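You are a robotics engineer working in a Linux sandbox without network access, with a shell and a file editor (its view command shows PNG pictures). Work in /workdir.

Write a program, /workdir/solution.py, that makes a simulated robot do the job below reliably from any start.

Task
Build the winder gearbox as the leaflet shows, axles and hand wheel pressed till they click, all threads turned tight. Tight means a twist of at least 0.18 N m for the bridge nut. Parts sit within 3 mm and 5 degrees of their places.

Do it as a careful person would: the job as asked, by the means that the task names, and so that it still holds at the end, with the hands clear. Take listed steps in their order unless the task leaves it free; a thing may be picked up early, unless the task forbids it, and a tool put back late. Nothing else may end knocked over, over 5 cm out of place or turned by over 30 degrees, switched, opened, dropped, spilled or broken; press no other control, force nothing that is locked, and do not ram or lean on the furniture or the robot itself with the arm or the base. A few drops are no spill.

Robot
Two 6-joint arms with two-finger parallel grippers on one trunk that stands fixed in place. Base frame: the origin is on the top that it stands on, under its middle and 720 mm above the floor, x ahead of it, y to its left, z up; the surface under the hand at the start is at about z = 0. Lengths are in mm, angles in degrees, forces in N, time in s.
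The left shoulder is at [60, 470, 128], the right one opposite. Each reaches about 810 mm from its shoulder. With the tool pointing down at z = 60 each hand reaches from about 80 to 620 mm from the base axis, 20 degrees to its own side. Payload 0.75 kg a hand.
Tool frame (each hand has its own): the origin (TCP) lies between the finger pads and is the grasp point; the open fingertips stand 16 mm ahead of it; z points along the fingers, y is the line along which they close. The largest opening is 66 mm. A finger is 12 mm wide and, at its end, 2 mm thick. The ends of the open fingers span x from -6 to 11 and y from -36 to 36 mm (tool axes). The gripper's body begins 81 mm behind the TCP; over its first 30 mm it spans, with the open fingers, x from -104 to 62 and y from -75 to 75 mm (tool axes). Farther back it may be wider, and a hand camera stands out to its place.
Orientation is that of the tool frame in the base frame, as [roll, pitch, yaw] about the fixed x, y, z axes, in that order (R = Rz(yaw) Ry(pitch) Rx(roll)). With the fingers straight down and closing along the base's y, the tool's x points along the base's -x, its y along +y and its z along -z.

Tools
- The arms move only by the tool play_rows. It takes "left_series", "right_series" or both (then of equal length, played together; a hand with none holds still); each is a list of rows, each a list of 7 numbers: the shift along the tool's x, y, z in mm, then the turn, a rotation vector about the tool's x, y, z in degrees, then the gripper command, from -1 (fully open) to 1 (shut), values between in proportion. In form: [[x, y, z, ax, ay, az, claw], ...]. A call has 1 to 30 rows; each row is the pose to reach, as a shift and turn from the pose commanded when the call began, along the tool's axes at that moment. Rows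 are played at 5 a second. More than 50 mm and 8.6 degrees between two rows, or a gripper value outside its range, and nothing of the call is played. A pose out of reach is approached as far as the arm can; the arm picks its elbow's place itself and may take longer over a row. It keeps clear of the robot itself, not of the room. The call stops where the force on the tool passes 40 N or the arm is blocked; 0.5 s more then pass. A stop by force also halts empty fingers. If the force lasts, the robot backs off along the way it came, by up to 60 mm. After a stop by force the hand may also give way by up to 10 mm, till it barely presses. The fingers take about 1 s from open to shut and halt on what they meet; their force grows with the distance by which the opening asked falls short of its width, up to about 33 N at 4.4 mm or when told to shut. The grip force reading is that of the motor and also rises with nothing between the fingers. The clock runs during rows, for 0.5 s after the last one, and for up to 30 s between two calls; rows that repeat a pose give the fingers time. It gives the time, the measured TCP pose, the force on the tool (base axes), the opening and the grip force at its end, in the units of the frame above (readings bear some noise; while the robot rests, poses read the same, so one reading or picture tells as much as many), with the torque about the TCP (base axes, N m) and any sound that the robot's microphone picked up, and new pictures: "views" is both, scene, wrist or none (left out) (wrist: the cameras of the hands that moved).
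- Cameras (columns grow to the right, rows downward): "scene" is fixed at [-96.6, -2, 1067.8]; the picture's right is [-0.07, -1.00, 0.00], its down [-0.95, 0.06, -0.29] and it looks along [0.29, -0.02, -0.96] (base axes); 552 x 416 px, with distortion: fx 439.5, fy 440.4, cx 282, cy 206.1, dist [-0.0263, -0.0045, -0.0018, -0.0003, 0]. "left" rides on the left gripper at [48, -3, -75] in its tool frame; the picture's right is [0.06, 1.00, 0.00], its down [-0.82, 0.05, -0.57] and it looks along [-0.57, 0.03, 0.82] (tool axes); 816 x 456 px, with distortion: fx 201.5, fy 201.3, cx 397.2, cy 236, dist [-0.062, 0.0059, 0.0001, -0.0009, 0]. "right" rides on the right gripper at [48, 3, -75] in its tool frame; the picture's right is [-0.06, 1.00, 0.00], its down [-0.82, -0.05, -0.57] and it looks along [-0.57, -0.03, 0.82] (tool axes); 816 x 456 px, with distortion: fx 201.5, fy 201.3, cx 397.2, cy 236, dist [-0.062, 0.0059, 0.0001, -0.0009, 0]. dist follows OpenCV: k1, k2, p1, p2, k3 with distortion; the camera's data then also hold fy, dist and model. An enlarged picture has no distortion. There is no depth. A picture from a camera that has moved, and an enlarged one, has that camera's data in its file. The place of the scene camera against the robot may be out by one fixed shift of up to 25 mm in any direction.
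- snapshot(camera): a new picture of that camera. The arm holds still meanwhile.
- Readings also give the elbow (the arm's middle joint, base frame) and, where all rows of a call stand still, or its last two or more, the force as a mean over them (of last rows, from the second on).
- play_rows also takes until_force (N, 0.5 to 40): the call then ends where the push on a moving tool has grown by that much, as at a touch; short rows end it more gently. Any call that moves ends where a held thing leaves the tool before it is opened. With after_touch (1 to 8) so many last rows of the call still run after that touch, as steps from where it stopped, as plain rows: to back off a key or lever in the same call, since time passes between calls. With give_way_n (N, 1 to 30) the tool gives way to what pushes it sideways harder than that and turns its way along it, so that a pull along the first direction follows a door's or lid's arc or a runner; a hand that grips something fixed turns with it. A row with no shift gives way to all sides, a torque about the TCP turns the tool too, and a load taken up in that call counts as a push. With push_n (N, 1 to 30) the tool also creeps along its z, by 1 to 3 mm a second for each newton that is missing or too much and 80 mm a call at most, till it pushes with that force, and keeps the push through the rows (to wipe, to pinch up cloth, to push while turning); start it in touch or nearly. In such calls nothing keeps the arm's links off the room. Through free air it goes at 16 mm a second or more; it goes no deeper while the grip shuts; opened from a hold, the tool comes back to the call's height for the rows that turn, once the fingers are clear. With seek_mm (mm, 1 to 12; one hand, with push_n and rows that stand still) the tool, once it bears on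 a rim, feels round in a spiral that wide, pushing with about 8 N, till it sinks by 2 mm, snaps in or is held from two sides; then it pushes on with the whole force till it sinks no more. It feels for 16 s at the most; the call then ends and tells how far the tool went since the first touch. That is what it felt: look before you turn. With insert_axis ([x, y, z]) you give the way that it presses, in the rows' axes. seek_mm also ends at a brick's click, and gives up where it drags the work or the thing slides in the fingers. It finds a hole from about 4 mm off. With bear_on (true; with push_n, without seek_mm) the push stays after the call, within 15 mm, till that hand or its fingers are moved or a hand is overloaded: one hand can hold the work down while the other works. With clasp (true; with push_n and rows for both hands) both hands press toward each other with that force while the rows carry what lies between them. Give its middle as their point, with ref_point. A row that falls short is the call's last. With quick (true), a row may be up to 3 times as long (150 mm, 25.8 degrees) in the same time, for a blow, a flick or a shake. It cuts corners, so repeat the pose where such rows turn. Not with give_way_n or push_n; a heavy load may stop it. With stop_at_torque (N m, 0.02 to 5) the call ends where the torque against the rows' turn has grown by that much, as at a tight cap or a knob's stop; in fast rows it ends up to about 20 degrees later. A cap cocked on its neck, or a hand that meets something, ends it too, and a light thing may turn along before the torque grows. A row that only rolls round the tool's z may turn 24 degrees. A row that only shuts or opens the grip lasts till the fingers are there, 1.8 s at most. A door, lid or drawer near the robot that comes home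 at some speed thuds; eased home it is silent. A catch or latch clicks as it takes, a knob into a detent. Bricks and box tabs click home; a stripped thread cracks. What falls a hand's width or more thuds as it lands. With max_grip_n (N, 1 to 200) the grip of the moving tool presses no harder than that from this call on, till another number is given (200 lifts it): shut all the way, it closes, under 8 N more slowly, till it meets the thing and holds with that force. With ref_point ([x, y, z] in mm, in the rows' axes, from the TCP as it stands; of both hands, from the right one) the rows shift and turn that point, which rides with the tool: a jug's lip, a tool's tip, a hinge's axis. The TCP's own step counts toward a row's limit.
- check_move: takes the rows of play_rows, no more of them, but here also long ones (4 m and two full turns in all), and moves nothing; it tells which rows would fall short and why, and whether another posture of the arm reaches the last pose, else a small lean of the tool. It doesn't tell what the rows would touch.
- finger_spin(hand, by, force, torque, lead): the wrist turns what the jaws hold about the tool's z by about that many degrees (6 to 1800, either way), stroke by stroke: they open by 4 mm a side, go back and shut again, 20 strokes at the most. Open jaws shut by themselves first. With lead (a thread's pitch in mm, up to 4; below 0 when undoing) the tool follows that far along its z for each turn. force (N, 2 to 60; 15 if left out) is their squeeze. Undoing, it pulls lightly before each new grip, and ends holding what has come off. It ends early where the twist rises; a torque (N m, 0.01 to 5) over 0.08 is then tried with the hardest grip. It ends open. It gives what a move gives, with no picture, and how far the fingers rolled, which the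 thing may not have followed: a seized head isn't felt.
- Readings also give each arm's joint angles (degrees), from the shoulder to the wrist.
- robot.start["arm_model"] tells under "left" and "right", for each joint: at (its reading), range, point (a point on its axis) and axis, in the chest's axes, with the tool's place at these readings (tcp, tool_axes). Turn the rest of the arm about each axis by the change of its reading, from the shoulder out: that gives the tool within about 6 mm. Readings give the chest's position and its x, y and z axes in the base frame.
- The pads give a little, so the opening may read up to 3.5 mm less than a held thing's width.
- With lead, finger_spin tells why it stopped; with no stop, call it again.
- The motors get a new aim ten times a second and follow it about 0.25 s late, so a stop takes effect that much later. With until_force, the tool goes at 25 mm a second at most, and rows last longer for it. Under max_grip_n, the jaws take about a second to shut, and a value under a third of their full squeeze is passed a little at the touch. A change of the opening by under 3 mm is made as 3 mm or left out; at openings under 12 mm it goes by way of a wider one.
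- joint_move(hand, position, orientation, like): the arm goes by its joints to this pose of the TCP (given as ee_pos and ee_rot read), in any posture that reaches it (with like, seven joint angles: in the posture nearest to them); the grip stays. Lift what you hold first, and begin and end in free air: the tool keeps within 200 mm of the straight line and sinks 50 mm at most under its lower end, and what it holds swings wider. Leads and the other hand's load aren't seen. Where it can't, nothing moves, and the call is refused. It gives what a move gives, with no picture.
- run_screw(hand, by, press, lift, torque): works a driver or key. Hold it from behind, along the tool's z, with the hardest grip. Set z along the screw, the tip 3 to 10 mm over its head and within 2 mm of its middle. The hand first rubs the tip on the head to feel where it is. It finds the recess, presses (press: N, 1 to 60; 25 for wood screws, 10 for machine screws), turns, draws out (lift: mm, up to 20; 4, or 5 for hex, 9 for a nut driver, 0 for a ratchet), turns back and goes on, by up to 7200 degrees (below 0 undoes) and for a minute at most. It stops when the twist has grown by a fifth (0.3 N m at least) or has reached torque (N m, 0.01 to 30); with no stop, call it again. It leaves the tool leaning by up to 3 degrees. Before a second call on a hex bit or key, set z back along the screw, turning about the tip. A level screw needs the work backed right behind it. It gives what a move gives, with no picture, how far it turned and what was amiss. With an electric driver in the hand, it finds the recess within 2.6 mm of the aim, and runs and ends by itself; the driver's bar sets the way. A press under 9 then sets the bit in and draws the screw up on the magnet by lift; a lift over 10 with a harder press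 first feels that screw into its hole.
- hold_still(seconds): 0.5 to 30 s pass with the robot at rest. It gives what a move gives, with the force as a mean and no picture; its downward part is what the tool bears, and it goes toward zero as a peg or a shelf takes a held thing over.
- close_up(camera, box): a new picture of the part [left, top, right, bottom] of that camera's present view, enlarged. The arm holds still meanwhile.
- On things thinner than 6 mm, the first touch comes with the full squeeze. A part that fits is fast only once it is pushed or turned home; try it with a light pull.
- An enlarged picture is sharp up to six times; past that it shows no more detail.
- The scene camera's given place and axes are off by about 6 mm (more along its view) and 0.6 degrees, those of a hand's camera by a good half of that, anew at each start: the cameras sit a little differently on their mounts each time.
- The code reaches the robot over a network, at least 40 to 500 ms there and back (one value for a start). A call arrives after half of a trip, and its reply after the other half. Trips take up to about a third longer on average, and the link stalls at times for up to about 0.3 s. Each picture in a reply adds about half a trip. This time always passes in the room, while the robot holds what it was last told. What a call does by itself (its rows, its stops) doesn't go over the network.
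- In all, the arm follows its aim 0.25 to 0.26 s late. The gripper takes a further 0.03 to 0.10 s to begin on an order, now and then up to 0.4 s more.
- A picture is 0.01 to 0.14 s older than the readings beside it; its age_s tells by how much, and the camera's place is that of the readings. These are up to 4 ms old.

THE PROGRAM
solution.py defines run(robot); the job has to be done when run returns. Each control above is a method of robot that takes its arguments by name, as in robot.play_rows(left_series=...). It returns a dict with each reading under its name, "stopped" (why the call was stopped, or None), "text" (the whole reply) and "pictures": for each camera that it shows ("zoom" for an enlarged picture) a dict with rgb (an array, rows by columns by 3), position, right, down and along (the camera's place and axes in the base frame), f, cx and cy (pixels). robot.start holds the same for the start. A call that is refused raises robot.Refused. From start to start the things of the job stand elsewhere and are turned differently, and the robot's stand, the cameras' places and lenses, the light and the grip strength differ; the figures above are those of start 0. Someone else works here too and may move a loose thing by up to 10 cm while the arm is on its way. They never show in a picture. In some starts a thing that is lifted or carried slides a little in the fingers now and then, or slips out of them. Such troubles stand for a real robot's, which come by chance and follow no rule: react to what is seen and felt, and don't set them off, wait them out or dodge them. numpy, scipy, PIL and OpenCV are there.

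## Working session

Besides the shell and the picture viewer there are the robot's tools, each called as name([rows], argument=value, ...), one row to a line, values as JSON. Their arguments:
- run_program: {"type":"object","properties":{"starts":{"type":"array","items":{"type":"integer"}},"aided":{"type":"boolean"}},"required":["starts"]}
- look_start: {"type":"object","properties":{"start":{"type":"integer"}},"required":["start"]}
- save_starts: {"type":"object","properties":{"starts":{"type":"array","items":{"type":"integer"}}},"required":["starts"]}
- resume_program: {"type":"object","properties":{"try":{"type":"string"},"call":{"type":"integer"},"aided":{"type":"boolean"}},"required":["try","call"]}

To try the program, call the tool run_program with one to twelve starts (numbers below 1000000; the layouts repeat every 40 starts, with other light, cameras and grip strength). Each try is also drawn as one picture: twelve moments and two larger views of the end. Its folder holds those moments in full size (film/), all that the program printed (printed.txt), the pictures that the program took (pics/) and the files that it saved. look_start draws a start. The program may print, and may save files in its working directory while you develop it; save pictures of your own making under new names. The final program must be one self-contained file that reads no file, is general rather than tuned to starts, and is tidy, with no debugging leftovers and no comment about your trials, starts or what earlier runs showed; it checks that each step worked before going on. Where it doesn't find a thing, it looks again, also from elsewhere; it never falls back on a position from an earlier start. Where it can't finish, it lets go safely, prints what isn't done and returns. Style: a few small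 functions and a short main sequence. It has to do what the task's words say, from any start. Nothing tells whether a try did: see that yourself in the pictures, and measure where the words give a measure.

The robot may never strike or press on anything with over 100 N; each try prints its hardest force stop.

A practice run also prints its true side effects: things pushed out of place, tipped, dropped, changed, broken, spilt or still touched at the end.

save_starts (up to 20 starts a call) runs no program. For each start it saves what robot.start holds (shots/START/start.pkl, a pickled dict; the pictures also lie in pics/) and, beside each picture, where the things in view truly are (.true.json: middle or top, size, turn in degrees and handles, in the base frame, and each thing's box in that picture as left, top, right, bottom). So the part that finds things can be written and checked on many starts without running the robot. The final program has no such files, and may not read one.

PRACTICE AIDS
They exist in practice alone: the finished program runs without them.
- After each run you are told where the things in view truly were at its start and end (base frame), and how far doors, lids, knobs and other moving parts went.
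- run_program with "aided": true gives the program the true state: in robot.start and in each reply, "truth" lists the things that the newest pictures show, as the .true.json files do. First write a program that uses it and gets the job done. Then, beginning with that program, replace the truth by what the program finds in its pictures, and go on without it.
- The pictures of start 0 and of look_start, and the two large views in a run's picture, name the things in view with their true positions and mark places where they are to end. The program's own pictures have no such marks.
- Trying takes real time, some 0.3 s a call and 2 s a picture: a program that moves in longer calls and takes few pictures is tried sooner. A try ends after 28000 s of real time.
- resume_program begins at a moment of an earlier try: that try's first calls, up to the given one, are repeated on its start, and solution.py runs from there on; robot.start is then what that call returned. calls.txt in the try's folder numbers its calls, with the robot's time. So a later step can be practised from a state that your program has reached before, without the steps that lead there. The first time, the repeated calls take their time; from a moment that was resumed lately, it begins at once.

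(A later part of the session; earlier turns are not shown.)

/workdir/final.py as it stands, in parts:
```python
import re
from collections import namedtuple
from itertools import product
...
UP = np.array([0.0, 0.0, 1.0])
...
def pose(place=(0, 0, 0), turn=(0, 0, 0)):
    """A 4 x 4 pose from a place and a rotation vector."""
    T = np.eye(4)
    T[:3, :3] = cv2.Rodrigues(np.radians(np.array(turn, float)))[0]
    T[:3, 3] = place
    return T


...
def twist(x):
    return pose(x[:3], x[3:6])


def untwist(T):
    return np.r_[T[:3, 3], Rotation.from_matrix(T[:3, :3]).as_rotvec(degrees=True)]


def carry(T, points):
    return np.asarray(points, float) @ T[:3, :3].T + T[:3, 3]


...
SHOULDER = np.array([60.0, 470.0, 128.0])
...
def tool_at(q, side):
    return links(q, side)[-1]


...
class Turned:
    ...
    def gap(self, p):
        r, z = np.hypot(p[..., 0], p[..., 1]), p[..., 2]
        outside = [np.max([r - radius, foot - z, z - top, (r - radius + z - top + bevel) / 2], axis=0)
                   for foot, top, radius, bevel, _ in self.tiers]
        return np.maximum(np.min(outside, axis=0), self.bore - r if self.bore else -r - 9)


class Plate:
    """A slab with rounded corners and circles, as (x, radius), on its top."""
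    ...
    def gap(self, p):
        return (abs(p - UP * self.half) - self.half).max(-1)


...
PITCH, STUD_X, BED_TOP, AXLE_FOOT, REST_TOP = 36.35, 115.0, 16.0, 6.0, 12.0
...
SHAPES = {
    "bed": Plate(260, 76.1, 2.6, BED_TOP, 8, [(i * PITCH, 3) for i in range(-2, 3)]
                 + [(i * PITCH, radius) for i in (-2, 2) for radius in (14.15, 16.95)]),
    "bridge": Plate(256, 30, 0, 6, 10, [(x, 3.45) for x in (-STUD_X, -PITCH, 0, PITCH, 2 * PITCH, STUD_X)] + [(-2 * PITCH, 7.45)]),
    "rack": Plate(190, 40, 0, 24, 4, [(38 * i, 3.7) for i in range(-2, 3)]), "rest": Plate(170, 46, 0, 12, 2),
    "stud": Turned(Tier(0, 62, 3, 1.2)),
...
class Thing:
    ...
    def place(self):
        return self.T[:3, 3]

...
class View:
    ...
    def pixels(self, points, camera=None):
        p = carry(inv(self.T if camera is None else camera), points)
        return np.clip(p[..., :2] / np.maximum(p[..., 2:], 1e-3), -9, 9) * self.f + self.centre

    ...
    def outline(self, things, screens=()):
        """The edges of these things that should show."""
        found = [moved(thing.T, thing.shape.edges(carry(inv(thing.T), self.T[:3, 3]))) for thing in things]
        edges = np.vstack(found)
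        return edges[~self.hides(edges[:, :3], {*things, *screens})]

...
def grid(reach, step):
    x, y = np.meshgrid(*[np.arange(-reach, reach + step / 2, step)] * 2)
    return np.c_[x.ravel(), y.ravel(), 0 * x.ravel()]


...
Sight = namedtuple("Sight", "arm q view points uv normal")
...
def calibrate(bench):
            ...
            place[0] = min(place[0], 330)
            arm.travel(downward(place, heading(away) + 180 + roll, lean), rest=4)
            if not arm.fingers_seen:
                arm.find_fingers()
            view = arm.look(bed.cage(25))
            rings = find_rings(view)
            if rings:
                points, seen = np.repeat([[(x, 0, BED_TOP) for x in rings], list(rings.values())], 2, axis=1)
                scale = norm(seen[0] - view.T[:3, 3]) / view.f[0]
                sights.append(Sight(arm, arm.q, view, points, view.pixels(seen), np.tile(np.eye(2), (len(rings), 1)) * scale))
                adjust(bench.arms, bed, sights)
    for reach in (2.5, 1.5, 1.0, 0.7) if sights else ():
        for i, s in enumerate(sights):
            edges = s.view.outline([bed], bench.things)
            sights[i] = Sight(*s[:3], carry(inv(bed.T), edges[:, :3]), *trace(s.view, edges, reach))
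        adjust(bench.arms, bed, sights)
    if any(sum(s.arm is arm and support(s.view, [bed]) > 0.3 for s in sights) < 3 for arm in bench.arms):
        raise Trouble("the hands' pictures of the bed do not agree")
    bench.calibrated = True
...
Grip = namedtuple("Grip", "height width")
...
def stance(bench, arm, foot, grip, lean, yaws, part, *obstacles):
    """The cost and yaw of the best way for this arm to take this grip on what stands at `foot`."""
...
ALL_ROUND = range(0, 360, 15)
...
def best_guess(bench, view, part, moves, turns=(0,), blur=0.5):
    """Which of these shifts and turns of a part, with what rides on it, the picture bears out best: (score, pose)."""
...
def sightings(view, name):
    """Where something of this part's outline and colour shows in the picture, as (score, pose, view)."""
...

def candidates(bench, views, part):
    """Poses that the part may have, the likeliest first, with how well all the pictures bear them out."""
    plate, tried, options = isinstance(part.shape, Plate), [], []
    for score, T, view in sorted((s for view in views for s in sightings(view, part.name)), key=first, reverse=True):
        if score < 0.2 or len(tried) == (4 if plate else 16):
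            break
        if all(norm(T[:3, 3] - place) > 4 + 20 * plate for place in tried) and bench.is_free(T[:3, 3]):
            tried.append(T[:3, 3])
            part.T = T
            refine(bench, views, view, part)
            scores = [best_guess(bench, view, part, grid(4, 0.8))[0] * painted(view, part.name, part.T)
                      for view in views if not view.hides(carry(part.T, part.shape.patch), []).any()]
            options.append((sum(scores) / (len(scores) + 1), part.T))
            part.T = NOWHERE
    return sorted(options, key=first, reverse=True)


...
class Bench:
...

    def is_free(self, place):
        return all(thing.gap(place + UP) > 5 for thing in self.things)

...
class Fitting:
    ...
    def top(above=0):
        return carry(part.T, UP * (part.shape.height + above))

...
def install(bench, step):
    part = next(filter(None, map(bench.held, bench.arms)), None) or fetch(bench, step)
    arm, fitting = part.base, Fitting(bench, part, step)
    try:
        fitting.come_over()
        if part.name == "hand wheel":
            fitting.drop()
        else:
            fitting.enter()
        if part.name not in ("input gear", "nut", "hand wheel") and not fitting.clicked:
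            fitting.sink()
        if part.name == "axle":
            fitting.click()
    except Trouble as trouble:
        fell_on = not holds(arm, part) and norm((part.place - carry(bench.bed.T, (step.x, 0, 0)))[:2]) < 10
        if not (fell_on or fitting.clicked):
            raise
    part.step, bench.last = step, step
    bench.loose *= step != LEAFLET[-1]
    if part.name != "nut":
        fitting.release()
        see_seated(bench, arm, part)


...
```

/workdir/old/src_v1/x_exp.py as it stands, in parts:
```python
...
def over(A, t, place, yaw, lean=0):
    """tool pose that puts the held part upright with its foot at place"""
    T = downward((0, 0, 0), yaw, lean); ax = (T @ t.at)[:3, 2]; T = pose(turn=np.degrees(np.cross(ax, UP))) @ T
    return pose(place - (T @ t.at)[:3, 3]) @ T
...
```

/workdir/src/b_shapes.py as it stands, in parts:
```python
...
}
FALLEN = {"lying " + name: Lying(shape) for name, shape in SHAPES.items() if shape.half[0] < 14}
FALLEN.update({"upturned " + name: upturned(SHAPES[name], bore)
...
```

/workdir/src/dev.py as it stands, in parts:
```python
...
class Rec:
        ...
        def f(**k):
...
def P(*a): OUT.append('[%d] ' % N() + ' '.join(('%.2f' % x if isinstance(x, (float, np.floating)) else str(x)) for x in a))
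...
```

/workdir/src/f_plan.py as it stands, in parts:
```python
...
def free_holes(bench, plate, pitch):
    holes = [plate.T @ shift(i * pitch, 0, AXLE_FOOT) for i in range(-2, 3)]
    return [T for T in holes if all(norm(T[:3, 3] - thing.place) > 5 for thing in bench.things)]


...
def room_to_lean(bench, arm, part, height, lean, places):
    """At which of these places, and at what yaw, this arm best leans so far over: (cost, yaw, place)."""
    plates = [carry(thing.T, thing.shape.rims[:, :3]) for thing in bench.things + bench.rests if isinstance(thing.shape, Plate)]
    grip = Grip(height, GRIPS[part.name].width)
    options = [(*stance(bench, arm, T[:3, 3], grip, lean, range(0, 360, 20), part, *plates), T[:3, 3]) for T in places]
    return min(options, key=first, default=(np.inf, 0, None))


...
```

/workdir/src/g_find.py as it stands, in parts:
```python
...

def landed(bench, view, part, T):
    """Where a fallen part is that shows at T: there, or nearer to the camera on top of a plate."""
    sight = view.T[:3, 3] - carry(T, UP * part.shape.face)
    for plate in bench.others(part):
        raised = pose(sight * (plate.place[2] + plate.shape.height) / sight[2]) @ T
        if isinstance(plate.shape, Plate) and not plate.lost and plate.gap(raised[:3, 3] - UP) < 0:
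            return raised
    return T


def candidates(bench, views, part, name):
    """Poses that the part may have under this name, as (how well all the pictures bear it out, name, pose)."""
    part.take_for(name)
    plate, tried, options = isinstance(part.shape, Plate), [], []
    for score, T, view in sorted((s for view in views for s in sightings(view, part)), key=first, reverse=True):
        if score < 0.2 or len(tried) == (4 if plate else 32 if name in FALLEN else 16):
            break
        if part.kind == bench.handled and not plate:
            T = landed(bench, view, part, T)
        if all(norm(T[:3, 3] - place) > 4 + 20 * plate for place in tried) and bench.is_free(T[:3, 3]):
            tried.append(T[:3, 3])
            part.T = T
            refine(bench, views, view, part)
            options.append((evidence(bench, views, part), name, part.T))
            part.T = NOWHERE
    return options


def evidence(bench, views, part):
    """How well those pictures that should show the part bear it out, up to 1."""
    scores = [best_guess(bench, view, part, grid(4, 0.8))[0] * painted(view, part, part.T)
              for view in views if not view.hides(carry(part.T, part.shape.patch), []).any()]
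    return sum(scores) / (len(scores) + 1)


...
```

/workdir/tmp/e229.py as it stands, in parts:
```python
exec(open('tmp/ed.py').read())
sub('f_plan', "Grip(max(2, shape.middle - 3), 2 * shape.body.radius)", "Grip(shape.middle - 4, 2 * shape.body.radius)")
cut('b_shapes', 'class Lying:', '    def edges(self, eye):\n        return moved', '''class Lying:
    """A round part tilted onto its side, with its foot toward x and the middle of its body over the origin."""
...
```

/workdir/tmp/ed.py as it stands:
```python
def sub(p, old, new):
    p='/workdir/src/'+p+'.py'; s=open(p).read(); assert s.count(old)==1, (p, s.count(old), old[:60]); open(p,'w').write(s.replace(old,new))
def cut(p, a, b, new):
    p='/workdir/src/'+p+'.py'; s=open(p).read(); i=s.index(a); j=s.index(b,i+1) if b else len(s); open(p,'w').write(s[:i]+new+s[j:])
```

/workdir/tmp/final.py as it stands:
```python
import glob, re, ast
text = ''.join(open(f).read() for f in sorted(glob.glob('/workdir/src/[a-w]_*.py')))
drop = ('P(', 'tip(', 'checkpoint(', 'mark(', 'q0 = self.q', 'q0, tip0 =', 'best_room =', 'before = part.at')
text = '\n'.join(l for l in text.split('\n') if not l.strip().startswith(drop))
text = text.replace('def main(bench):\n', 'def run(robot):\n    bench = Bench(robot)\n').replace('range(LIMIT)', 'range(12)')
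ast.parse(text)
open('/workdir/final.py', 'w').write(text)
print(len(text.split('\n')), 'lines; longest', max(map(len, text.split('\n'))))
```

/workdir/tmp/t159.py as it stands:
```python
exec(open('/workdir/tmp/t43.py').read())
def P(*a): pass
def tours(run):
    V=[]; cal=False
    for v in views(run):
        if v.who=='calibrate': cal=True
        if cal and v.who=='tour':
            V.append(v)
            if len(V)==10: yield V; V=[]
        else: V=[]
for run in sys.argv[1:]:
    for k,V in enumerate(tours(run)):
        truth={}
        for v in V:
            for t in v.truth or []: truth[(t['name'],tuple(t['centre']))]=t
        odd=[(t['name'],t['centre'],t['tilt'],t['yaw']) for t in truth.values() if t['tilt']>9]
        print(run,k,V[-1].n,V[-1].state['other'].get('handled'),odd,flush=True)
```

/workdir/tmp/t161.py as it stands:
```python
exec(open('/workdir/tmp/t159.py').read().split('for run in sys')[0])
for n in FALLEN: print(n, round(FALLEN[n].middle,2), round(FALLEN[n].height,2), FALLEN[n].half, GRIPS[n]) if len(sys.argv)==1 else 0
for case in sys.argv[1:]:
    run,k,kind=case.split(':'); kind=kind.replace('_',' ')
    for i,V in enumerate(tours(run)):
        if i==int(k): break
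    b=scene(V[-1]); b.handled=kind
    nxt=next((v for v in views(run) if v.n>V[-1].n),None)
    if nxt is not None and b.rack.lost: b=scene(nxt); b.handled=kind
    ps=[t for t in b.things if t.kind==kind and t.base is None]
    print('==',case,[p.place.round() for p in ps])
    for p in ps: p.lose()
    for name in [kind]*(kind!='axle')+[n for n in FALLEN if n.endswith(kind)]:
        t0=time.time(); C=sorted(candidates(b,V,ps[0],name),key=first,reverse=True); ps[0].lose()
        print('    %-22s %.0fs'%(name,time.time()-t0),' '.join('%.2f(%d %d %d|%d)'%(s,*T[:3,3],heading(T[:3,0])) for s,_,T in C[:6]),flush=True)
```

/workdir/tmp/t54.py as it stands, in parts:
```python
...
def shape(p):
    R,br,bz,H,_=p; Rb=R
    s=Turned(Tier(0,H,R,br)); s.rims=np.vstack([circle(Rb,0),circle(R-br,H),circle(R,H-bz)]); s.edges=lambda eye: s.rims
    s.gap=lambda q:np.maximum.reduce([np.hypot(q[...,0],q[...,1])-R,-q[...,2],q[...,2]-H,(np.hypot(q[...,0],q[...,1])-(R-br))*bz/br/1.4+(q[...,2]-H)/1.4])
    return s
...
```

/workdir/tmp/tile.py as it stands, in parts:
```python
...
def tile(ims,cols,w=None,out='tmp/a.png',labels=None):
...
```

View /workdir/tmp/a.png

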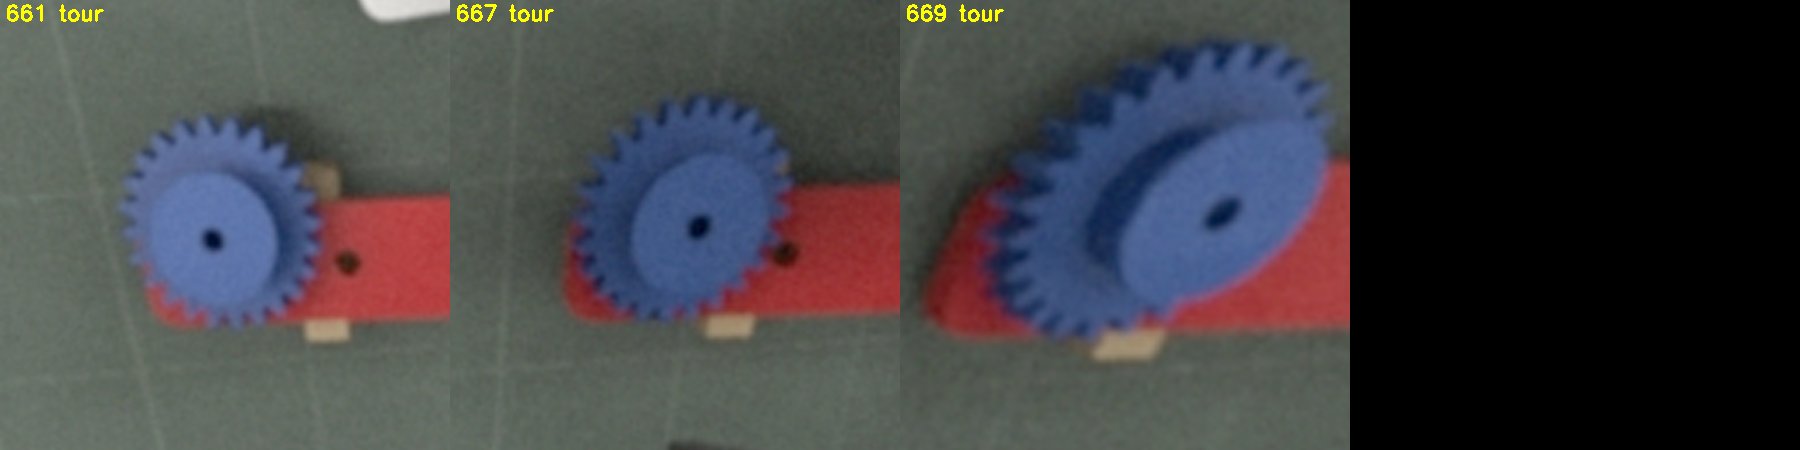

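```bash
cd /workdir && cat > tmp/e230.py <<'EOF'
exec(open('tmp/ed.py').read())
sub('g_find', "not plate.lost and plate.gap(raised[:3, 3] - UP) < 0:", "not plate.lost and plate.gap(raised[:3, 3]) < 3:")
sub('g_find', "options.append((evidence(bench, views, part), name, part.T))", "options.append((evidence(bench, views, part) * (0.9 if name in FALLEN else 1), name, part.T))")
sub('b_shapes', "for name, shape in SHAPES.items() if shape.half[0] < 14}", 'for name, shape in SHAPES.items() if shape.half[0] < 14 and name != "stud"}')
sub('h_job', '''        except Trouble as trouble:
            print("Setback:", trouble)
''', '''        except (Trouble, ValueError) as trouble:
            print("Setback:", trouble)
            P(traceback.format_exc()[-900:]) if not isinstance(trouble, Trouble) else 0
''')
sub('h_job', '''        except Trouble as trouble:
            print("Stopped:", trouble)
''', '''        except Exception as trouble:
            print("Stopped:", trouble)
            P(traceback.format_exc()[-900:])
''')
sub('a_math', 'import re\nfrom collections', '''"""Builds the winder gearbox with two soft arms, guided by enlarged pictures from the hand cameras.

The arms first learn their own errors from pictures of the bed and look the table over. Each part is then
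found from close by, carried to its seat, lined up in a picture, felt onto its pin and checked there.
Clicks are counted by ear, and the nuts are turned till the wrist reads enough twist.
"""
import re
from collections''')
EOF
python3 tmp/e230.py; python3 tmp/lint.py | grep -v "unused local"; python3 tmp/final.py; awk 'length>125{print FILENAME": "FNR": "length}' final.py | wc -l; awk 'length>125' final.py
```

```text
undefined top above
unused: ['os', 'run', 'say', 'snap', 'time', 'truths', 'upturned']
unused attrs: []
unknown attrs: ['Random', '__dict__', '_getframe', '_replace', 'as_euler', 'as_rotvec', 'bevel', 'co_name', 'cost', 'entry', 'f_code', 'foot', 'format_exc', 'goal', 'lean', 'lstsq', 'normal', 'pick_yaw', 'pincher', 'place_yaw', 'points', 'randrange', 'setter', 'solve', 'teeth', 'top', 'uniform', 'uv', 'write', 'x', 'z']
1926 lines; longest 133
9
    "bridge": Plate(256, 30, 0, 6, 10, [(x, 3.45) for x in (-STUD_X, -PITCH, 0, PITCH, 2 * PITCH, STUD_X)] + [(-2 * PITCH, 7.45)]),
        return {self.name + "_series": [[*untwist(origin @ tool_at(q, self.side)).tolist(), 1 - self.opening / 33] for q in aims]}
                sights.append(Sight(arm, arm.q, view, points, view.pixels(seen), np.tile(np.eye(2), (len(rings), 1)) * scale))
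    spots = sorted(product(range(95, 320, 20), range(-300, 301, 25)), key=lambda spot: norm(np.abs(spot) + SHOULDER[:2] * (-1, 1)))
    plates = [carry(thing.T, thing.shape.rims[:, :3]) for thing in bench.things + bench.rests if isinstance(thing.shape, Plate)]
        scores = [best_guess(bench, view, seen, grid(3, 0.8))[0] for view in views if len(view.outline([seen], bench.things)) > 100]
    _, yaw, arm = min(((*stance(bench, arm, top(), Grip(0, 0), lean, ALL_ROUND, part), arm) for arm in bench.arms), key=first)
    early, late, height = (-0.39 * part.shape.tilt, 0.61 * part.shape.tilt, SHAPES[part.kind].middle) if lying else (-42, 74, 37)
    more, last_yaw, last_place = room_to_lean(bench, arm, part, height, late, free_holes(bench, bench.bed, PITCH) if axle else spots)
```

```bash
cd /workdir && cat > tmp/e231.py <<'EOF'
exec(open('tmp/ed.py').read())
cut('g_find', 'def landed(', 'def candidates(', '''def landed(plate, part, seen):
    """Those of these sightings that may lie nearer to the camera, on top of this plate, moved there."""
    for score, T, view in seen:
        sight = view.T[:3, 3] - carry(T, UP * part.shape.face)
        raised = pose(sight * (plate.place[2] + plate.shape.height) / sight[2]) @ T
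        if plate.gap(raised[:3, 3]) < 3:
            yield score, raised, view


''')
sub('g_find', '''    for score, T, view in sorted((s for view in views for s in sightings(view, part)), key=first, reverse=True):
''', '''    seen = [sighting for view in views for sighting in sightings(view, part)]
    if part.kind == bench.handled and not plate:
        seen += [sighting for thing in bench.plates() for sighting in landed(thing, part, seen)]
    for score, T, view in sorted(seen, key=first, reverse=True):
''')
sub('g_find', '''        if part.kind == bench.handled and not plate:
            T = landed(bench, view, part, T)
''', '')
sub('h_job', '''    def is_free(self, place):''', '''    def plates(self):
        return [thing for thing in self.things if isinstance(thing.shape, Plate) and not thing.lost]

    def is_free(self, place):''')
sub('f_plan', "for thing in bench.things + bench.rests if isinstance(thing.shape, Plate)]\n    grip", "for thing in bench.plates() + bench.rests]\n    grip")
sub('b_shapes', '''    "bridge": Plate(256, 30, 0, 6, 10, [(x, 3.45) for x in (-STUD_X, -PITCH, 0, PITCH, 2 * PITCH, STUD_X)] + [(-2 * PITCH, 7.45)]),
''', '''    "bridge": Plate(256, 30, 0, 6, 10, [(x, 3.45) for x in (-STUD_X, -PITCH, 0, PITCH, 2 * PITCH, STUD_X)]
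                    + [(-2 * PITCH, 7.45)]),
''')
sub('d_arm', '''        return {self.name + "_series": [[*untwist(origin @ tool_at(q, self.side)).tolist(), 1 - self.opening / 33] for q in aims]}
''', '''        rows = [[*untwist(origin @ tool_at(q, self.side)).tolist(), 1 - self.opening / 33] for q in aims]
        return {self.name + "_series": rows}
''')
sub('e_cal', '''                scale = norm(seen[0] - view.T[:3, 3]) / view.f[0]
                sights.append(Sight(arm, arm.q, view, points, view.pixels(seen), np.tile(np.eye(2), (len(rings), 1)) * scale))
''', '''                normals = np.tile(np.eye(2), (len(rings), 1)) * norm(seen[0] - view.T[:3, 3]) / view.f[0]
                sights.append(Sight(arm, arm.q, view, points, view.pixels(seen), normals))
''')
sub('f_plan', '''    spots = sorted(product(range(95, 320, 20), range(-300, 301, 25)), key=lambda spot: norm(np.abs(spot) + SHOULDER[:2] * (-1, 1)))
''', '''    spots = sorted(product(range(95, 320, 20), range(-300, 301, 25)),
                   key=lambda spot: norm(np.abs(spot) + SHOULDER[:2] * (-1, 1)))
''')
sub('g_find', '''        scores = [best_guess(bench, view, seen, grid(3, 0.8))[0] for view in views if len(view.outline([seen], bench.things)) > 100]
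''', '''        scores = [best_guess(bench, view, seen, grid(3, 0.8))[0] for view in views
                  if len(view.outline([seen], bench.things)) > 100]
''')
sub('h_job', '''    _, yaw, arm = min(((*stance(bench, arm, top(), Grip(0, 0), lean, ALL_ROUND, part), arm) for arm in bench.arms), key=first)
''', '''    options = [(*stance(bench, arm, top(), Grip(0, 0), lean, ALL_ROUND, part), arm) for arm in bench.arms]
    _, yaw, arm = min(options, key=first)
''')
sub('h_job', '''    early, late, height = (-0.39 * part.shape.tilt, 0.61 * part.shape.tilt, SHAPES[part.kind].middle) if lying else (-42, 74, 37)
''', '''    early, late = part.shape.tilt * np.array([-0.39, 0.61]) if lying else (-42, 74)
    height = SHAPES[part.kind].middle if lying else 37
''')
sub('h_job', '''    more, last_yaw, last_place = room_to_lean(bench, arm, part, height, late, free_holes(bench, bench.bed, PITCH) if axle else spots)
''', '''    goals = free_holes(bench, bench.bed, PITCH) if axle else spots
    more, last_yaw, last_place = room_to_lean(bench, arm, part, height, late, goals)
''')
EOF
python3 tmp/e231.py; python3 tmp/lint.py | grep -v "unused local" | head -2; export OMP_NUM_THREADS=1; (python3 tmp/t161.py 095_start17:10:nut 095_start19:4:output_gear > tmp/o1.txt 2>&1 &  python3 tmp/t161.py 095_start20:1:axle 095_start20:3:axle 095_start19:5:pillar > tmp/o2.txt 2>&1; wait); cat tmp/o1.txt tmp/o2.txt; python3 tmp/final.py; grep -nE "\bP\(|tip\(|checkpoint|mark\(|LIMIT|traceback|open\(" final.py; python3 -m pyflakes final.py 2>&1 | head
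```

```text
undefined top above
unused: ['os', 'run', 'say', 'snap', 'time', 'truths', 'upturned']
== 095_start17:10:nut [array([398., 450.,   0.]), array([291., 168.,   0.])]
    nut                    2s 0.46(397 449 0|0) 0.35(289 167 0|7) 0.22(281 177 0|14) 0.17(289 155 0|22) 0.16(0 17 0|22) 0.14(539 -242 0|22)
    lying nut              26s 0.23(233 17 0|-9) 0.22(396 452 0|77) 0.21(284 163 0|-89) 0.20(284 164 0|-147) 0.19(284 167 0|-3) 0.18(-36 -2 0|119)
    upturned nut           3s 0.25(397 447 0|0) 0.21(290 169 0|22) 0.19(292 161 0|7) 0.18(287 173 0|22) 0.13(404 657 0|0) 0.12(-29 -19 0|22)
    tipped nut             24s 0.40(287 166 0|170) 0.36(396 449 0|-1) 0.34(288 167 0|-21) 0.31(283 171 0|31) 0.28(304 4 16|-19) 0.18(493 31 0|-177)
== 095_start19:4:output_gear [array([   0.,    0., -999.])]
    output gear            1s 0.37(344 -189 18|7)
    upturned output gear   1s 0.16(342 -186 18|7) 0.01(394 730 0|3)
== 095_start20:1:axle [array([   0.,    0., -999.])]
    lying axle             16s 0.25(253 -207 15|90) 0.25(462 -116 0|90) 0.23(210 -383 0|90) 0.23(279 20 15|0) 0.23(487 -92 0|153) 0.22(279 23 15|9)
== 095_start20:3:axle [array([214., 310.,  -3.])]
    lying axle             16s 0.39(392 82 24|103) 0.29(404 60 0|97) 0.28(280 -234 15|0) 0.22(251 -105 15|93) 0.22(240 336 0|0) 0.21(288 -197 15|90)
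== 095_start19:5:pillar [array([222., 249.,   0.]), array([317., 433.,   0.])]
    pillar                 1s 0.55(316 432 0|0) 0.54(221 252 0|0) 0.00(289 746 0|0)
    lying pillar           10s 0.09(512 154 0|159) 0.09(324 448 0|71) 0.08(489 108 0|93) 0.04(218 261 0|110) 0.02(494 130 0|79) 0.01(514 156 0|149)
1936 lines; longest 124
python3.13: No module named pyflakes
```

```bash
cd /workdir && rm -rf old/src_v16 && cp -r src old/src_v16 && cp final.py solution.py && cp final.py old/final_v16.py && python3 -c "import solution; print(solution.run)" && rm -rf __pycache__
```

```text
<function run at 0x7f2d8edea5c0>
```

run_program(starts=[56,57,58,59,60,61,62,63], aided=false)

```text
start 56: the program ran to its end; ended at 1851 s after 804 calls; force stops 0; side effects: none; picture: runs/096_start56/film.png
truly, at the start (base frame, mm): gearbox bed middle [295.0, -10.0, 39.0], turned -90.0 degrees; short spacer middle [203.0, 319.0, 4.0], turned -83.0 degrees; medium spacer middle [325.0, 312.0, 9.0], turned 122.0 degrees; long spacer middle [239.0, 382.0, 13.0], turned 60.0 degrees; input gear middle [191.0, -136.0, 34.0], turned -111.0 degrees; double gear middle [358.0, -208.0, 9.0], turned -124.0 degrees; double gear middle [183.0, -248.0, 9.0], turned -114.0 degrees; double gear middle [187.0, -380.0, 9.0], turned 108.0 degrees; output gear middle [289.0, -504.0, 10.0], turned 131.0 degrees; pillar middle [304.0, 181.0, 24.0], turned 37.0 degrees; pillar middle [180.0, 138.0, 24.0], turned -66.0 degrees; gearbox bridge middle [400.0, -10.0, 15.0], turned -90.0 degrees; gear axle middle [405.0, 341.0, 38.0], turned -90.0 degrees; gear axle middle [405.0, 303.0, 38.0], turned -90.0 degrees; gear axle middle [405.0, 265.0, 38.0], turned -90.0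 degrees; gear axle middle [405.0, 227.0, 38.0], turned -90.0 degrees
truly, at the end (base frame, mm): gearbox bed middle [294.0, -10.0, 39.0], turned -90.0 degrees; short spacer middle [294.0, -9.0, 20.0], turned -129.0 degrees; medium spacer middle [294.0, -46.0, 25.0], turned 62.0 degrees; long spacer middle [294.0, -82.0, 29.0], turned 15.0 degrees; input gear middle [293.0, 63.0, 50.0], turned -117.0 degrees; double gear middle [294.0, -9.0, 33.0], turned -112.0 degrees; double gear middle [294.0, 27.0, 25.0], turned -76.0 degrees; double gear middle [294.0, -46.0, 42.0], turned 131.0 degrees; output gear middle [294.0, -82.0, 53.0], turned -155.0 degrees; pillar middle [294.0, 105.0, 40.0], turned 26.0 degrees; pillar middle [294.0, -125.0, 40.0], turned -45.0 degrees; gearbox bridge middle [293.0, -10.0, 67.0], turned -90.0 degrees; gear axle middle [294.0, -82.0, 38.0], turned -106.0 degrees; gear axle middle [294.0, -46.0, 38.0], turned -105.0 degrees; gear axle middle [293.0, 63.0, 38.0], turned 15.0 degrees; gear axle middle [294.0, 27.0, 38.0], turned 89.0 degrees
The gearbox is built.

start 57: the program ran to its end; ended at 1928 s after 987 calls; force stops 0; side effects: none; picture: runs/096_start57/film.png
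truly, at the start (base frame, mm): gearbox bed middle [260.0, -40.0, 39.0], turned 71.0 degrees; short spacer middle [226.0, 141.0, 4.0], turned 162.0 degrees; medium spacer middle [268.0, 235.0, 9.0], turned 66.0 degrees; long spacer middle [286.0, 292.0, 13.0], turned -167.0 degrees; input gear middle [192.0, -259.0, 34.0], turned 54.0 degrees; double gear middle [390.0, -206.0, 9.0], turned 174.0 degrees; double gear middle [231.0, -471.0, 9.0], turned -153.0 degrees; double gear middle [270.0, -239.0, 9.0], turned 22.0 degrees; output gear middle [352.0, -342.0, 10.0], turned 30.0 degrees; pillar middle [294.0, 336.0, 24.0], turned -53.0 degrees; pillar middle [334.0, 154.0, 24.0], turned -65.0 degrees; gearbox bridge middle [393.0, 3.0, 15.0], turned -84.0 degrees; gear axle middle [362.0, 358.0, 38.0], turned -79.0 degrees; gear axle middle [369.0, 321.0, 38.0], turned -79.0 degrees; gear axle middle [376.0, 283.0, 38.0], turned -79.0 degrees; gear axle middle [383.0, 246.0, 38.0], turned -79.0 degrees
truly, at the end (base frame, mm): gearbox bed middle [260.0, -40.0, 39.0], turned 70.0 degrees; short spacer middle [261.0, -40.0, 20.0], turned 119.0 degrees; medium spacer middle [273.0, -6.0, 25.0], turned 6.0 degrees; long spacer middle [286.0, 28.0, 29.0], turned -178.0 degrees; input gear middle [235.0, -109.0, 50.0], turned 32.0 degrees; double gear middle [273.0, -6.0, 42.0], turned 60.0 degrees; double gear middle [261.0, -40.0, 33.0], turned -179.0 degrees; double gear middle [248.0, -74.0, 25.0], turned 57.0 degrees; output gear middle [286.0, 28.0, 53.0], turned 60.0 degrees; pillar middle [221.0, -148.0, 40.0], turned -116.0 degrees; pillar middle [301.0, 67.0, 40.0], turned -124.0 degrees; gearbox bridge middle [261.0, -40.0, 67.0], turned 70.0 degrees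; gear axle middle [235.0, -109.0, 38.0], turned -49.0 degrees; gear axle middle [248.0, -75.0, 38.0], turned -125.0 degrees; gear axle middle [260.0, -40.0, 38.0], turned -95.0 degrees; gear axle middle [273.0, -6.0, 38.0], turned -98.0 degrees
Setback: stopped in row 3 (right hand): the held thing left the tool; the commanded pose is now the measured one
The gearbox is built.

start 58: the program ran to its end; ended at 1856 s after 810 calls; force stops 0; side effects: none; picture: runs/096_start58/film.png
truly, at the start (base frame, mm): gearbox bed middle [303.0, 27.0, 39.0], turned -92.0 degrees; short spacer middle [334.0, 301.0, 4.0], turned -49.0 degrees; medium spacer middle [198.0, -78.0, 9.0], turned -108.0 degrees; long spacer middle [190.0, 337.0, 13.0], turned -134.0 degrees; input gear middle [295.0, -369.0, 34.0], turned -104.0 degrees; double gear middle [157.0, -155.0, 9.0], turned 90.0 degrees; double gear middle [201.0, -417.0, 9.0], turned 75.0 degrees; double gear middle [316.0, -196.0, 9.0], turned 100.0 degrees; output gear middle [368.0, -313.0, 10.0], turned -100.0 degrees; pillar middle [299.0, 264.0, 24.0], turned -34.0 degrees; pillar middle [225.0, 139.0, 24.0], turned 78.0 degrees; gearbox bridge middle [395.0, -11.0, 15.0], turned -87.0 degrees; gear axle middle [407.0, 343.0, 38.0], turned -90.0 degrees; gear axle middle [407.0, 305.0, 38.0], turned -90.0 degrees; gear axle middle [407.0, 267.0, 38.0], turned -90.0 degrees; gear axle middle [406.0, 229.0, 38.0], turned -90.0 degrees
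truly, at the end (base frame, mm): gearbox bed middle [301.0, 27.0, 39.0], turned -92.0 degrees; short spacer middle [301.0, 27.0, 20.0], turned -138.0 degrees; medium spacer middle [300.0, -10.0, 25.0], turned -92.0 degrees; long spacer middle [298.0, -46.0, 29.0], turned -165.0 degrees; input gear middle [304.0, 99.0, 50.0], turned -56.0 degrees; double gear middle [301.0, 27.0, 33.0], turned 98.0 degrees; double gear middle [300.0, -10.0, 42.0], turned 158.0 degrees; double gear middle [303.0, 63.0, 25.0], turned 130.0 degrees; output gear middle [298.0, -46.0, 53.0], turned -82.0 degrees; pillar middle [297.0, -89.0, 40.0], turned -42.0 degrees; pillar middle [305.0, 141.0, 40.0], turned 77.0 degrees; gearbox bridge middle [300.0, 26.0, 67.0], turned -92.0 degrees; gear axle middle [299.0, -46.0, 38.0], turned -107.0 degrees; gear axle middle [304.0, 100.0, 38.0], turned -27.0 degrees; gear axle middle [302.0, 63.0, 38.0], turned 88.0 degrees; gear axle middle [301.0, 27.0, 38.0], turned 88.0 degrees
Setback: the double gear is not where it was
The gearbox is built.

start 59: the program ran to its end; ended at 1800 s after 781 calls; force stops 0; side effects: none; picture: runs/096_start59/film.png
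truly, at the start (base frame, mm): gearbox bed middle [249.0, -22.0, 39.0], turned -87.0 degrees; short spacer middle [176.0, 154.0, 4.0], turned 56.0 degrees; medium spacer middle [65.0, 133.0, 9.0], turned -74.0 degrees; long spacer middle [109.0, 109.0, 13.0], turned -63.0 degrees; input gear middle [243.0, -363.0, 34.0], turned 67.0 degrees; double gear middle [154.0, -317.0, 9.0], turned -77.0 degrees; double gear middle [95.0, -175.0, 9.0], turned -29.0 degrees; double gear middle [282.0, -500.0, 9.0], turned 170.0 degrees; output gear middle [373.0, -285.0, 10.0], turned -6.0 degrees; pillar middle [326.0, 426.0, 24.0], turned 3.0 degrees; pillar middle [224.0, 247.0, 24.0], turned 37.0 degrees; gearbox bridge middle [352.0, -90.0, 15.0], turned -93.0 degrees; gear axle middle [373.0, 385.0, 38.0], turned -91.0 degrees; gear axle middle [372.0, 347.0, 38.0], turned -91.0 degrees; gear axle middle [372.0, 309.0, 38.0], turned -91.0 degrees; gear axle middle [371.0, 271.0, 38.0], turned -91.0 degrees
truly, at the end (base frame, mm): gearbox bed middle [248.0, -22.0, 39.0], turned -87.0 degrees; short spacer middle [248.0, -22.0, 20.0], turned 45.0 degrees; long spacer middle [251.0, -95.0, 29.0], turned -49.0 degrees; input gear middle [244.0, 51.0, 50.0], turned 114.0 degrees; double gear middle [246.0, 14.0, 25.0], turned -54.0 degrees; double gear middle [249.0, -58.0, 42.0], turned -27.0 degrees; double gear middle [248.0, -22.0, 33.0], turned -119.0 degrees; output gear middle [251.0, -95.0, 53.0], turned -88.0 degrees; pillar middle [253.0, -137.0, 40.0], turned -46.0 degrees; pillar middle [242.0, 93.0, 40.0], turned 27.0 degrees; gearbox bridge middle [248.0, -21.0, 67.0], turned -87.0 degrees; gear axle middle [251.0, -95.0, 38.0], turned -75.0 degrees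; gear axle middle [248.0, -22.0, 38.0], turned -91.0 degrees; gear axle middle [246.0, 14.0, 38.0], turned -90.0 degrees; gear axle middle [244.0, 51.0, 38.0], turned -73.0 degrees; gear axle middle [249.0, -58.0, 38.0], turned -94.0 degrees
The gearbox is built.

start 60: the program ran to its end; ended at 2088 s after 1036 calls; force stops 1, the hardest at 40 N; side effects: none; picture: runs/096_start60/film.png
truly, at the start (base frame, mm): gearbox bed middle [295.0, -110.0, 39.0], turned -90.0 degrees; short spacer middle [237.0, 205.0, 4.0], turned 138.0 degrees; medium spacer middle [150.0, 148.0, 9.0], turned -134.0 degrees; long spacer middle [116.0, 276.0, 13.0], turned 118.0 degrees; input gear middle [372.0, -594.0, 34.0], turned -46.0 degrees; double gear middle [321.0, -324.0, 9.0], turned 41.0 degrees; double gear middle [114.0, -331.0, 9.0], turned -146.0 degrees; double gear middle [223.0, -326.0, 9.0], turned 6.0 degrees; output gear middle [106.0, -225.0, 10.0], turned -30.0 degrees; pillar middle [334.0, 159.0, 24.0], turned 166.0 degrees; pillar middle [415.0, 333.0, 24.0], turned 56.0 degrees; gearbox bridge middle [390.0, -76.0, 15.0], turned -94.0 degrees; gear axle middle [405.0, 241.0, 38.0], turned -90.0 degrees; gear axle middle [405.0, 203.0, 38.0], turned -90.0 degrees; gear axle middle [405.0, 165.0, 38.0], turned -90.0 degrees; gear axle middle [405.0, 127.0, 38.0], turned -90.0 degrees
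truly, at the end (base frame, mm): gearbox bed middle [294.0, -110.0, 39.0], turned -92.0 degrees; short spacer middle [294.0, -110.0, 20.0], turned 135.0 degrees; medium spacer middle [292.0, -146.0, 25.0], turned -119.0 degrees; long spacer middle [292.0, -183.0, 29.0], turned 118.0 degrees; input gear middle [296.0, -37.0, 50.0], turned 50.0 degrees; double gear middle [295.0, -74.0, 25.0], turned 107.0 degrees; double gear middle [293.0, -146.0, 42.0], turned -170.0 degrees; double gear middle [294.0, -110.0, 33.0], turned 36.0 degrees; output gear middle [292.0, -183.0, 53.0], turned -37.0 degrees; pillar middle [297.0, 5.0, 40.0], turned 158.0 degrees; pillar middle [290.0, -225.0, 40.0], turned -180.0 degrees; gearbox bridge middle [293.0, -110.0, 67.0], turned -92.0 degrees; gear axle middle [292.0, -183.0, 38.0], turned -92.0 degrees; gear axle middle [293.0, -146.0, 38.0], turned -92.0 degrees; gear axle middle [294.0, -110.0, 38.0], turned -121.0 degrees; gear axle middle [295.0, -73.0, 38.0], turned -90.0 degrees
Setback: the output gear is not where it was
Stopped: stopped in row 7 (left hand): the force on the tool passed its limit at 40 N (the readings are from after the stop) (hand on the other arm); the commanded pose is now the measured one
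The gearbox is built.

start 61: the program ran to its end; ended at 2651 s after 1053 calls; force stops 2, the hardest at 44 N; side effects: none; picture: runs/096_start61/film.png
truly, at the start (base frame, mm): gearbox bed middle [167.0, -171.0, 39.0], turned -148.0 degrees; short spacer middle [396.0, 47.0, 4.0], turned 163.0 degrees; medium spacer middle [243.0, -27.0, 9.0], turned 172.0 degrees; long spacer middle [312.0, 97.0, 13.0], turned -64.0 degrees; input gear middle [246.0, -400.0, 34.0], turned 83.0 degrees; double gear middle [353.0, -281.0, 9.0], turned -88.0 degrees; double gear middle [223.0, -485.0, 9.0], turned -8.0 degrees; double gear middle [349.0, -352.0, 9.0], turned -100.0 degrees; output gear middle [167.0, -324.0, 10.0], turned -140.0 degrees; pillar middle [217.0, 229.0, 24.0], turned -2.0 degrees; pillar middle [183.0, 63.0, 24.0], turned -133.0 degrees; gearbox bridge middle [400.0, -110.0, 15.0], turned -90.0 degrees; gear axle middle [404.0, 250.0, 38.0], turned -98.0 degrees; gear axle middle [399.0, 212.0, 38.0], turned -98.0 degrees; gear axle middle [394.0, 174.0, 38.0], turned -98.0 degrees; gear axle middle [389.0, 137.0, 38.0], turned -98.0 degrees
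truly, at the end (base frame, mm): gearbox bed middle [166.0, -172.0, 39.0], turned -148.0 degrees; short spacer middle [167.0, -172.0, 20.0], turned -137.0 degrees; medium spacer middle [135.0, -191.0, 25.0], turned 143.0 degrees; long spacer middle [127.0, -212.0, 22.0], turned -105.0 degrees; input gear middle [246.0, -400.0, 34.0], turned 83.0 degrees; double gear middle [353.0, -281.0, 9.0], turned -88.0 degrees; double gear middle [223.0, -485.0, 9.0], turned -8.0 degrees; double gear middle [349.0, -352.0, 9.0], turned -100.0 degrees; output gear middle [167.0, -324.0, 10.0], turned -140.0 degrees; pillar middle [217.0, 229.0, 24.0], turned -2.0 degrees; pillar middle [183.0, 63.0, 24.0], turned -133.0 degrees; gearbox bridge middle [400.0, -110.0, 15.0], turned -90.0 degrees; gear axle middle [197.0, -153.0, 38.0], turned -135.0 degrees; gear axle middle [228.0, -134.0, 38.0], turned -108.0 degrees; gear axle middle [166.0, -172.0, 38.0], turned -180.0 degrees; gear axle middle [136.0, -191.0, 38.0], turned -163.0 degrees
Setback: the axle does not go down
Setback: the axle does not go down
Setback: the axle is not on its seat
Setback: stopped in row 5 (left hand): the force on the tool passed its limit at 44 N (the readings are from after the stop); the commanded pose is now the measured one
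Setback: the fingers missed the lying axle
Setback: the right arm does not reach
Setback: stopped in row 1 (left hand): the force on the tool passed its limit at 40 N (the readings are from after the stop); the commanded pose is now the measured one
Setback: the axle does not go down
Setback: the axle does not go down
Setback: the axle does not go down
Setback: the long spacer is not on its seat
Not done: fitting the long spacer, fitting the input gear, fitting the double gear, fitting the double gear, fitting the double gear, fitting the output gear, fitting the pillar, fitting the pillar, fitting the bridge, fitting the nut, fitting the nut, fitting the hand wheel, clicking every axle and the hand wheel home

start 62: the program ran to its end; ended at 1962 s after 935 calls; force stops 0; side effects: none; picture: runs/096_start62/film.png
truly, at the start (base frame, mm): gearbox bed middle [277.0, 54.0, 39.0], turned -72.0 degrees; short spacer middle [66.0, 174.0, 4.0], turned 150.0 degrees; medium spacer middle [318.0, 339.0, 9.0], turned -120.0 degrees; long spacer middle [80.0, 269.0, 13.0], turned 29.0 degrees; input gear middle [312.0, -256.0, 34.0], turned 117.0 degrees; double gear middle [400.0, -220.0, 9.0], turned -53.0 degrees; double gear middle [140.0, -356.0, 9.0], turned -152.0 degrees; double gear middle [238.0, -386.0, 9.0], turned 173.0 degrees; output gear middle [221.0, -211.0, 10.0], turned 80.0 degrees; pillar middle [314.0, 246.0, 24.0], turned 28.0 degrees; pillar middle [256.0, 251.0, 24.0], turned -135.0 degrees; gearbox bridge middle [398.0, -27.0, 15.0], turned -91.0 degrees; gear axle middle [405.0, 341.0, 38.0], turned -90.0 degrees; gear axle middle [405.0, 303.0, 38.0], turned -90.0 degrees; gear axle middle [405.0, 265.0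, 38.0], turned -90.0 degrees; gear axle middle [405.0, 227.0, 38.0], turned -90.0 degrees
truly, at the end (base frame, mm): gearbox bed middle [277.0, 55.0, 39.0], turned -73.0 degrees; short spacer middle [277.0, 55.0, 20.0], turned 164.0 degrees; medium spacer middle [288.0, 20.0, 25.0], turned -166.0 degrees; long spacer middle [298.0, -15.0, 29.0], turned 60.0 degrees; input gear middle [255.0, 124.0, 50.0], turned 169.0 degrees; double gear middle [266.0, 89.0, 25.0], turned 1.0 degrees; double gear middle [288.0, 20.0, 42.0], turned 81.0 degrees; double gear middle [277.0, 55.0, 33.0], turned -140.0 degrees; output gear middle [298.0, -15.0, 53.0], turned 106.0 degrees; pillar middle [243.0, 165.0, 40.0], turned 13.0 degrees; pillar middle [311.0, -55.0, 40.0], turned -165.0 degrees; gearbox bridge middle [276.0, 55.0, 67.0], turned -73.0 degrees; gear axle middle [255.0, 124.0, 38.0], turned 35.0 degrees; gear axle middle [266.0, 90.0, 38.0], turned 31.0 degrees; gear axle middle [277.0, 55.0, 38.0], turned -31.0 degrees; gear axle middle [288.0, 20.0, 38.0], turned 31.0 degrees
Setback: the double gear is not where it was
The gearbox is built.

start 63: the program ran to its end; ended at 1690 s after 809 calls; force stops 0; side effects: none; picture: runs/096_start63/film.png
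truly, at the start (base frame, mm): gearbox bed middle [188.0, -72.0, 39.0], turned -140.0 degrees; short spacer middle [211.0, 290.0, 4.0], turned 1.0 degrees; medium spacer middle [291.0, 259.0, 9.0], turned -144.0 degrees; long spacer middle [112.0, 225.0, 13.0], turned 29.0 degrees; input gear middle [179.0, -368.0, 34.0], turned 121.0 degrees; double gear middle [199.0, -246.0, 9.0], turned -121.0 degrees; double gear middle [345.0, -453.0, 9.0], turned -142.0 degrees; double gear middle [367.0, -337.0, 9.0], turned 70.0 degrees; output gear middle [263.0, -451.0, 10.0], turned -173.0 degrees; pillar middle [175.0, 318.0, 24.0], turned 101.0 degrees; pillar middle [212.0, 99.0, 24.0], turned -51.0 degrees; gearbox bridge middle [389.0, -58.0, 15.0], turned -87.0 degrees; gear axle middle [379.0, 360.0, 38.0], turned -83.0 degrees; gear axle middle [384.0, 322.0, 38.0], turned -83.0 degrees; gear axle middle [388.0, 285.0, 38.0], turned -83.0 degrees; gear axle middle [393.0, 247.0, 38.0], turned -83.0 degrees
truly, at the end (base frame, mm): gearbox bed middle [188.0, -72.0, 39.0], turned -140.0 degrees; short spacer middle [188.0, -72.0, 20.0], turned -88.0 degrees; medium spacer middle [160.0, -96.0, 25.0], turned 156.0 degrees; long spacer middle [132.0, -119.0, 29.0], turned -1.0 degrees; input gear middle [243.0, -25.0, 50.0], turned 141.0 degrees; double gear middle [216.0, -49.0, 25.0], turned -130.0 degrees; double gear middle [160.0, -96.0, 42.0], turned -129.0 degrees; double gear middle [188.0, -72.0, 33.0], turned 81.0 degrees; output gear middle [132.0, -119.0, 53.0], turned -115.0 degrees; pillar middle [100.0, -147.0, 40.0], turned 48.0 degrees; pillar middle [275.0, 3.0, 40.0], turned -96.0 degrees; gearbox bridge middle [187.0, -72.0, 67.0], turned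 -140.0 degrees; gear axle middle [132.0, -119.0, 38.0], turned -112.0 degrees; gear axle middle [160.0, -96.0, 38.0], turned -108.0 degrees; gear axle middle [188.0, -72.0, 38.0], turned -107.0 degrees; gear axle middle [215.0, -49.0, 38.0], turned -125.0 degrees
Setback: the double gear is not where it was
The gearbox is built.
```

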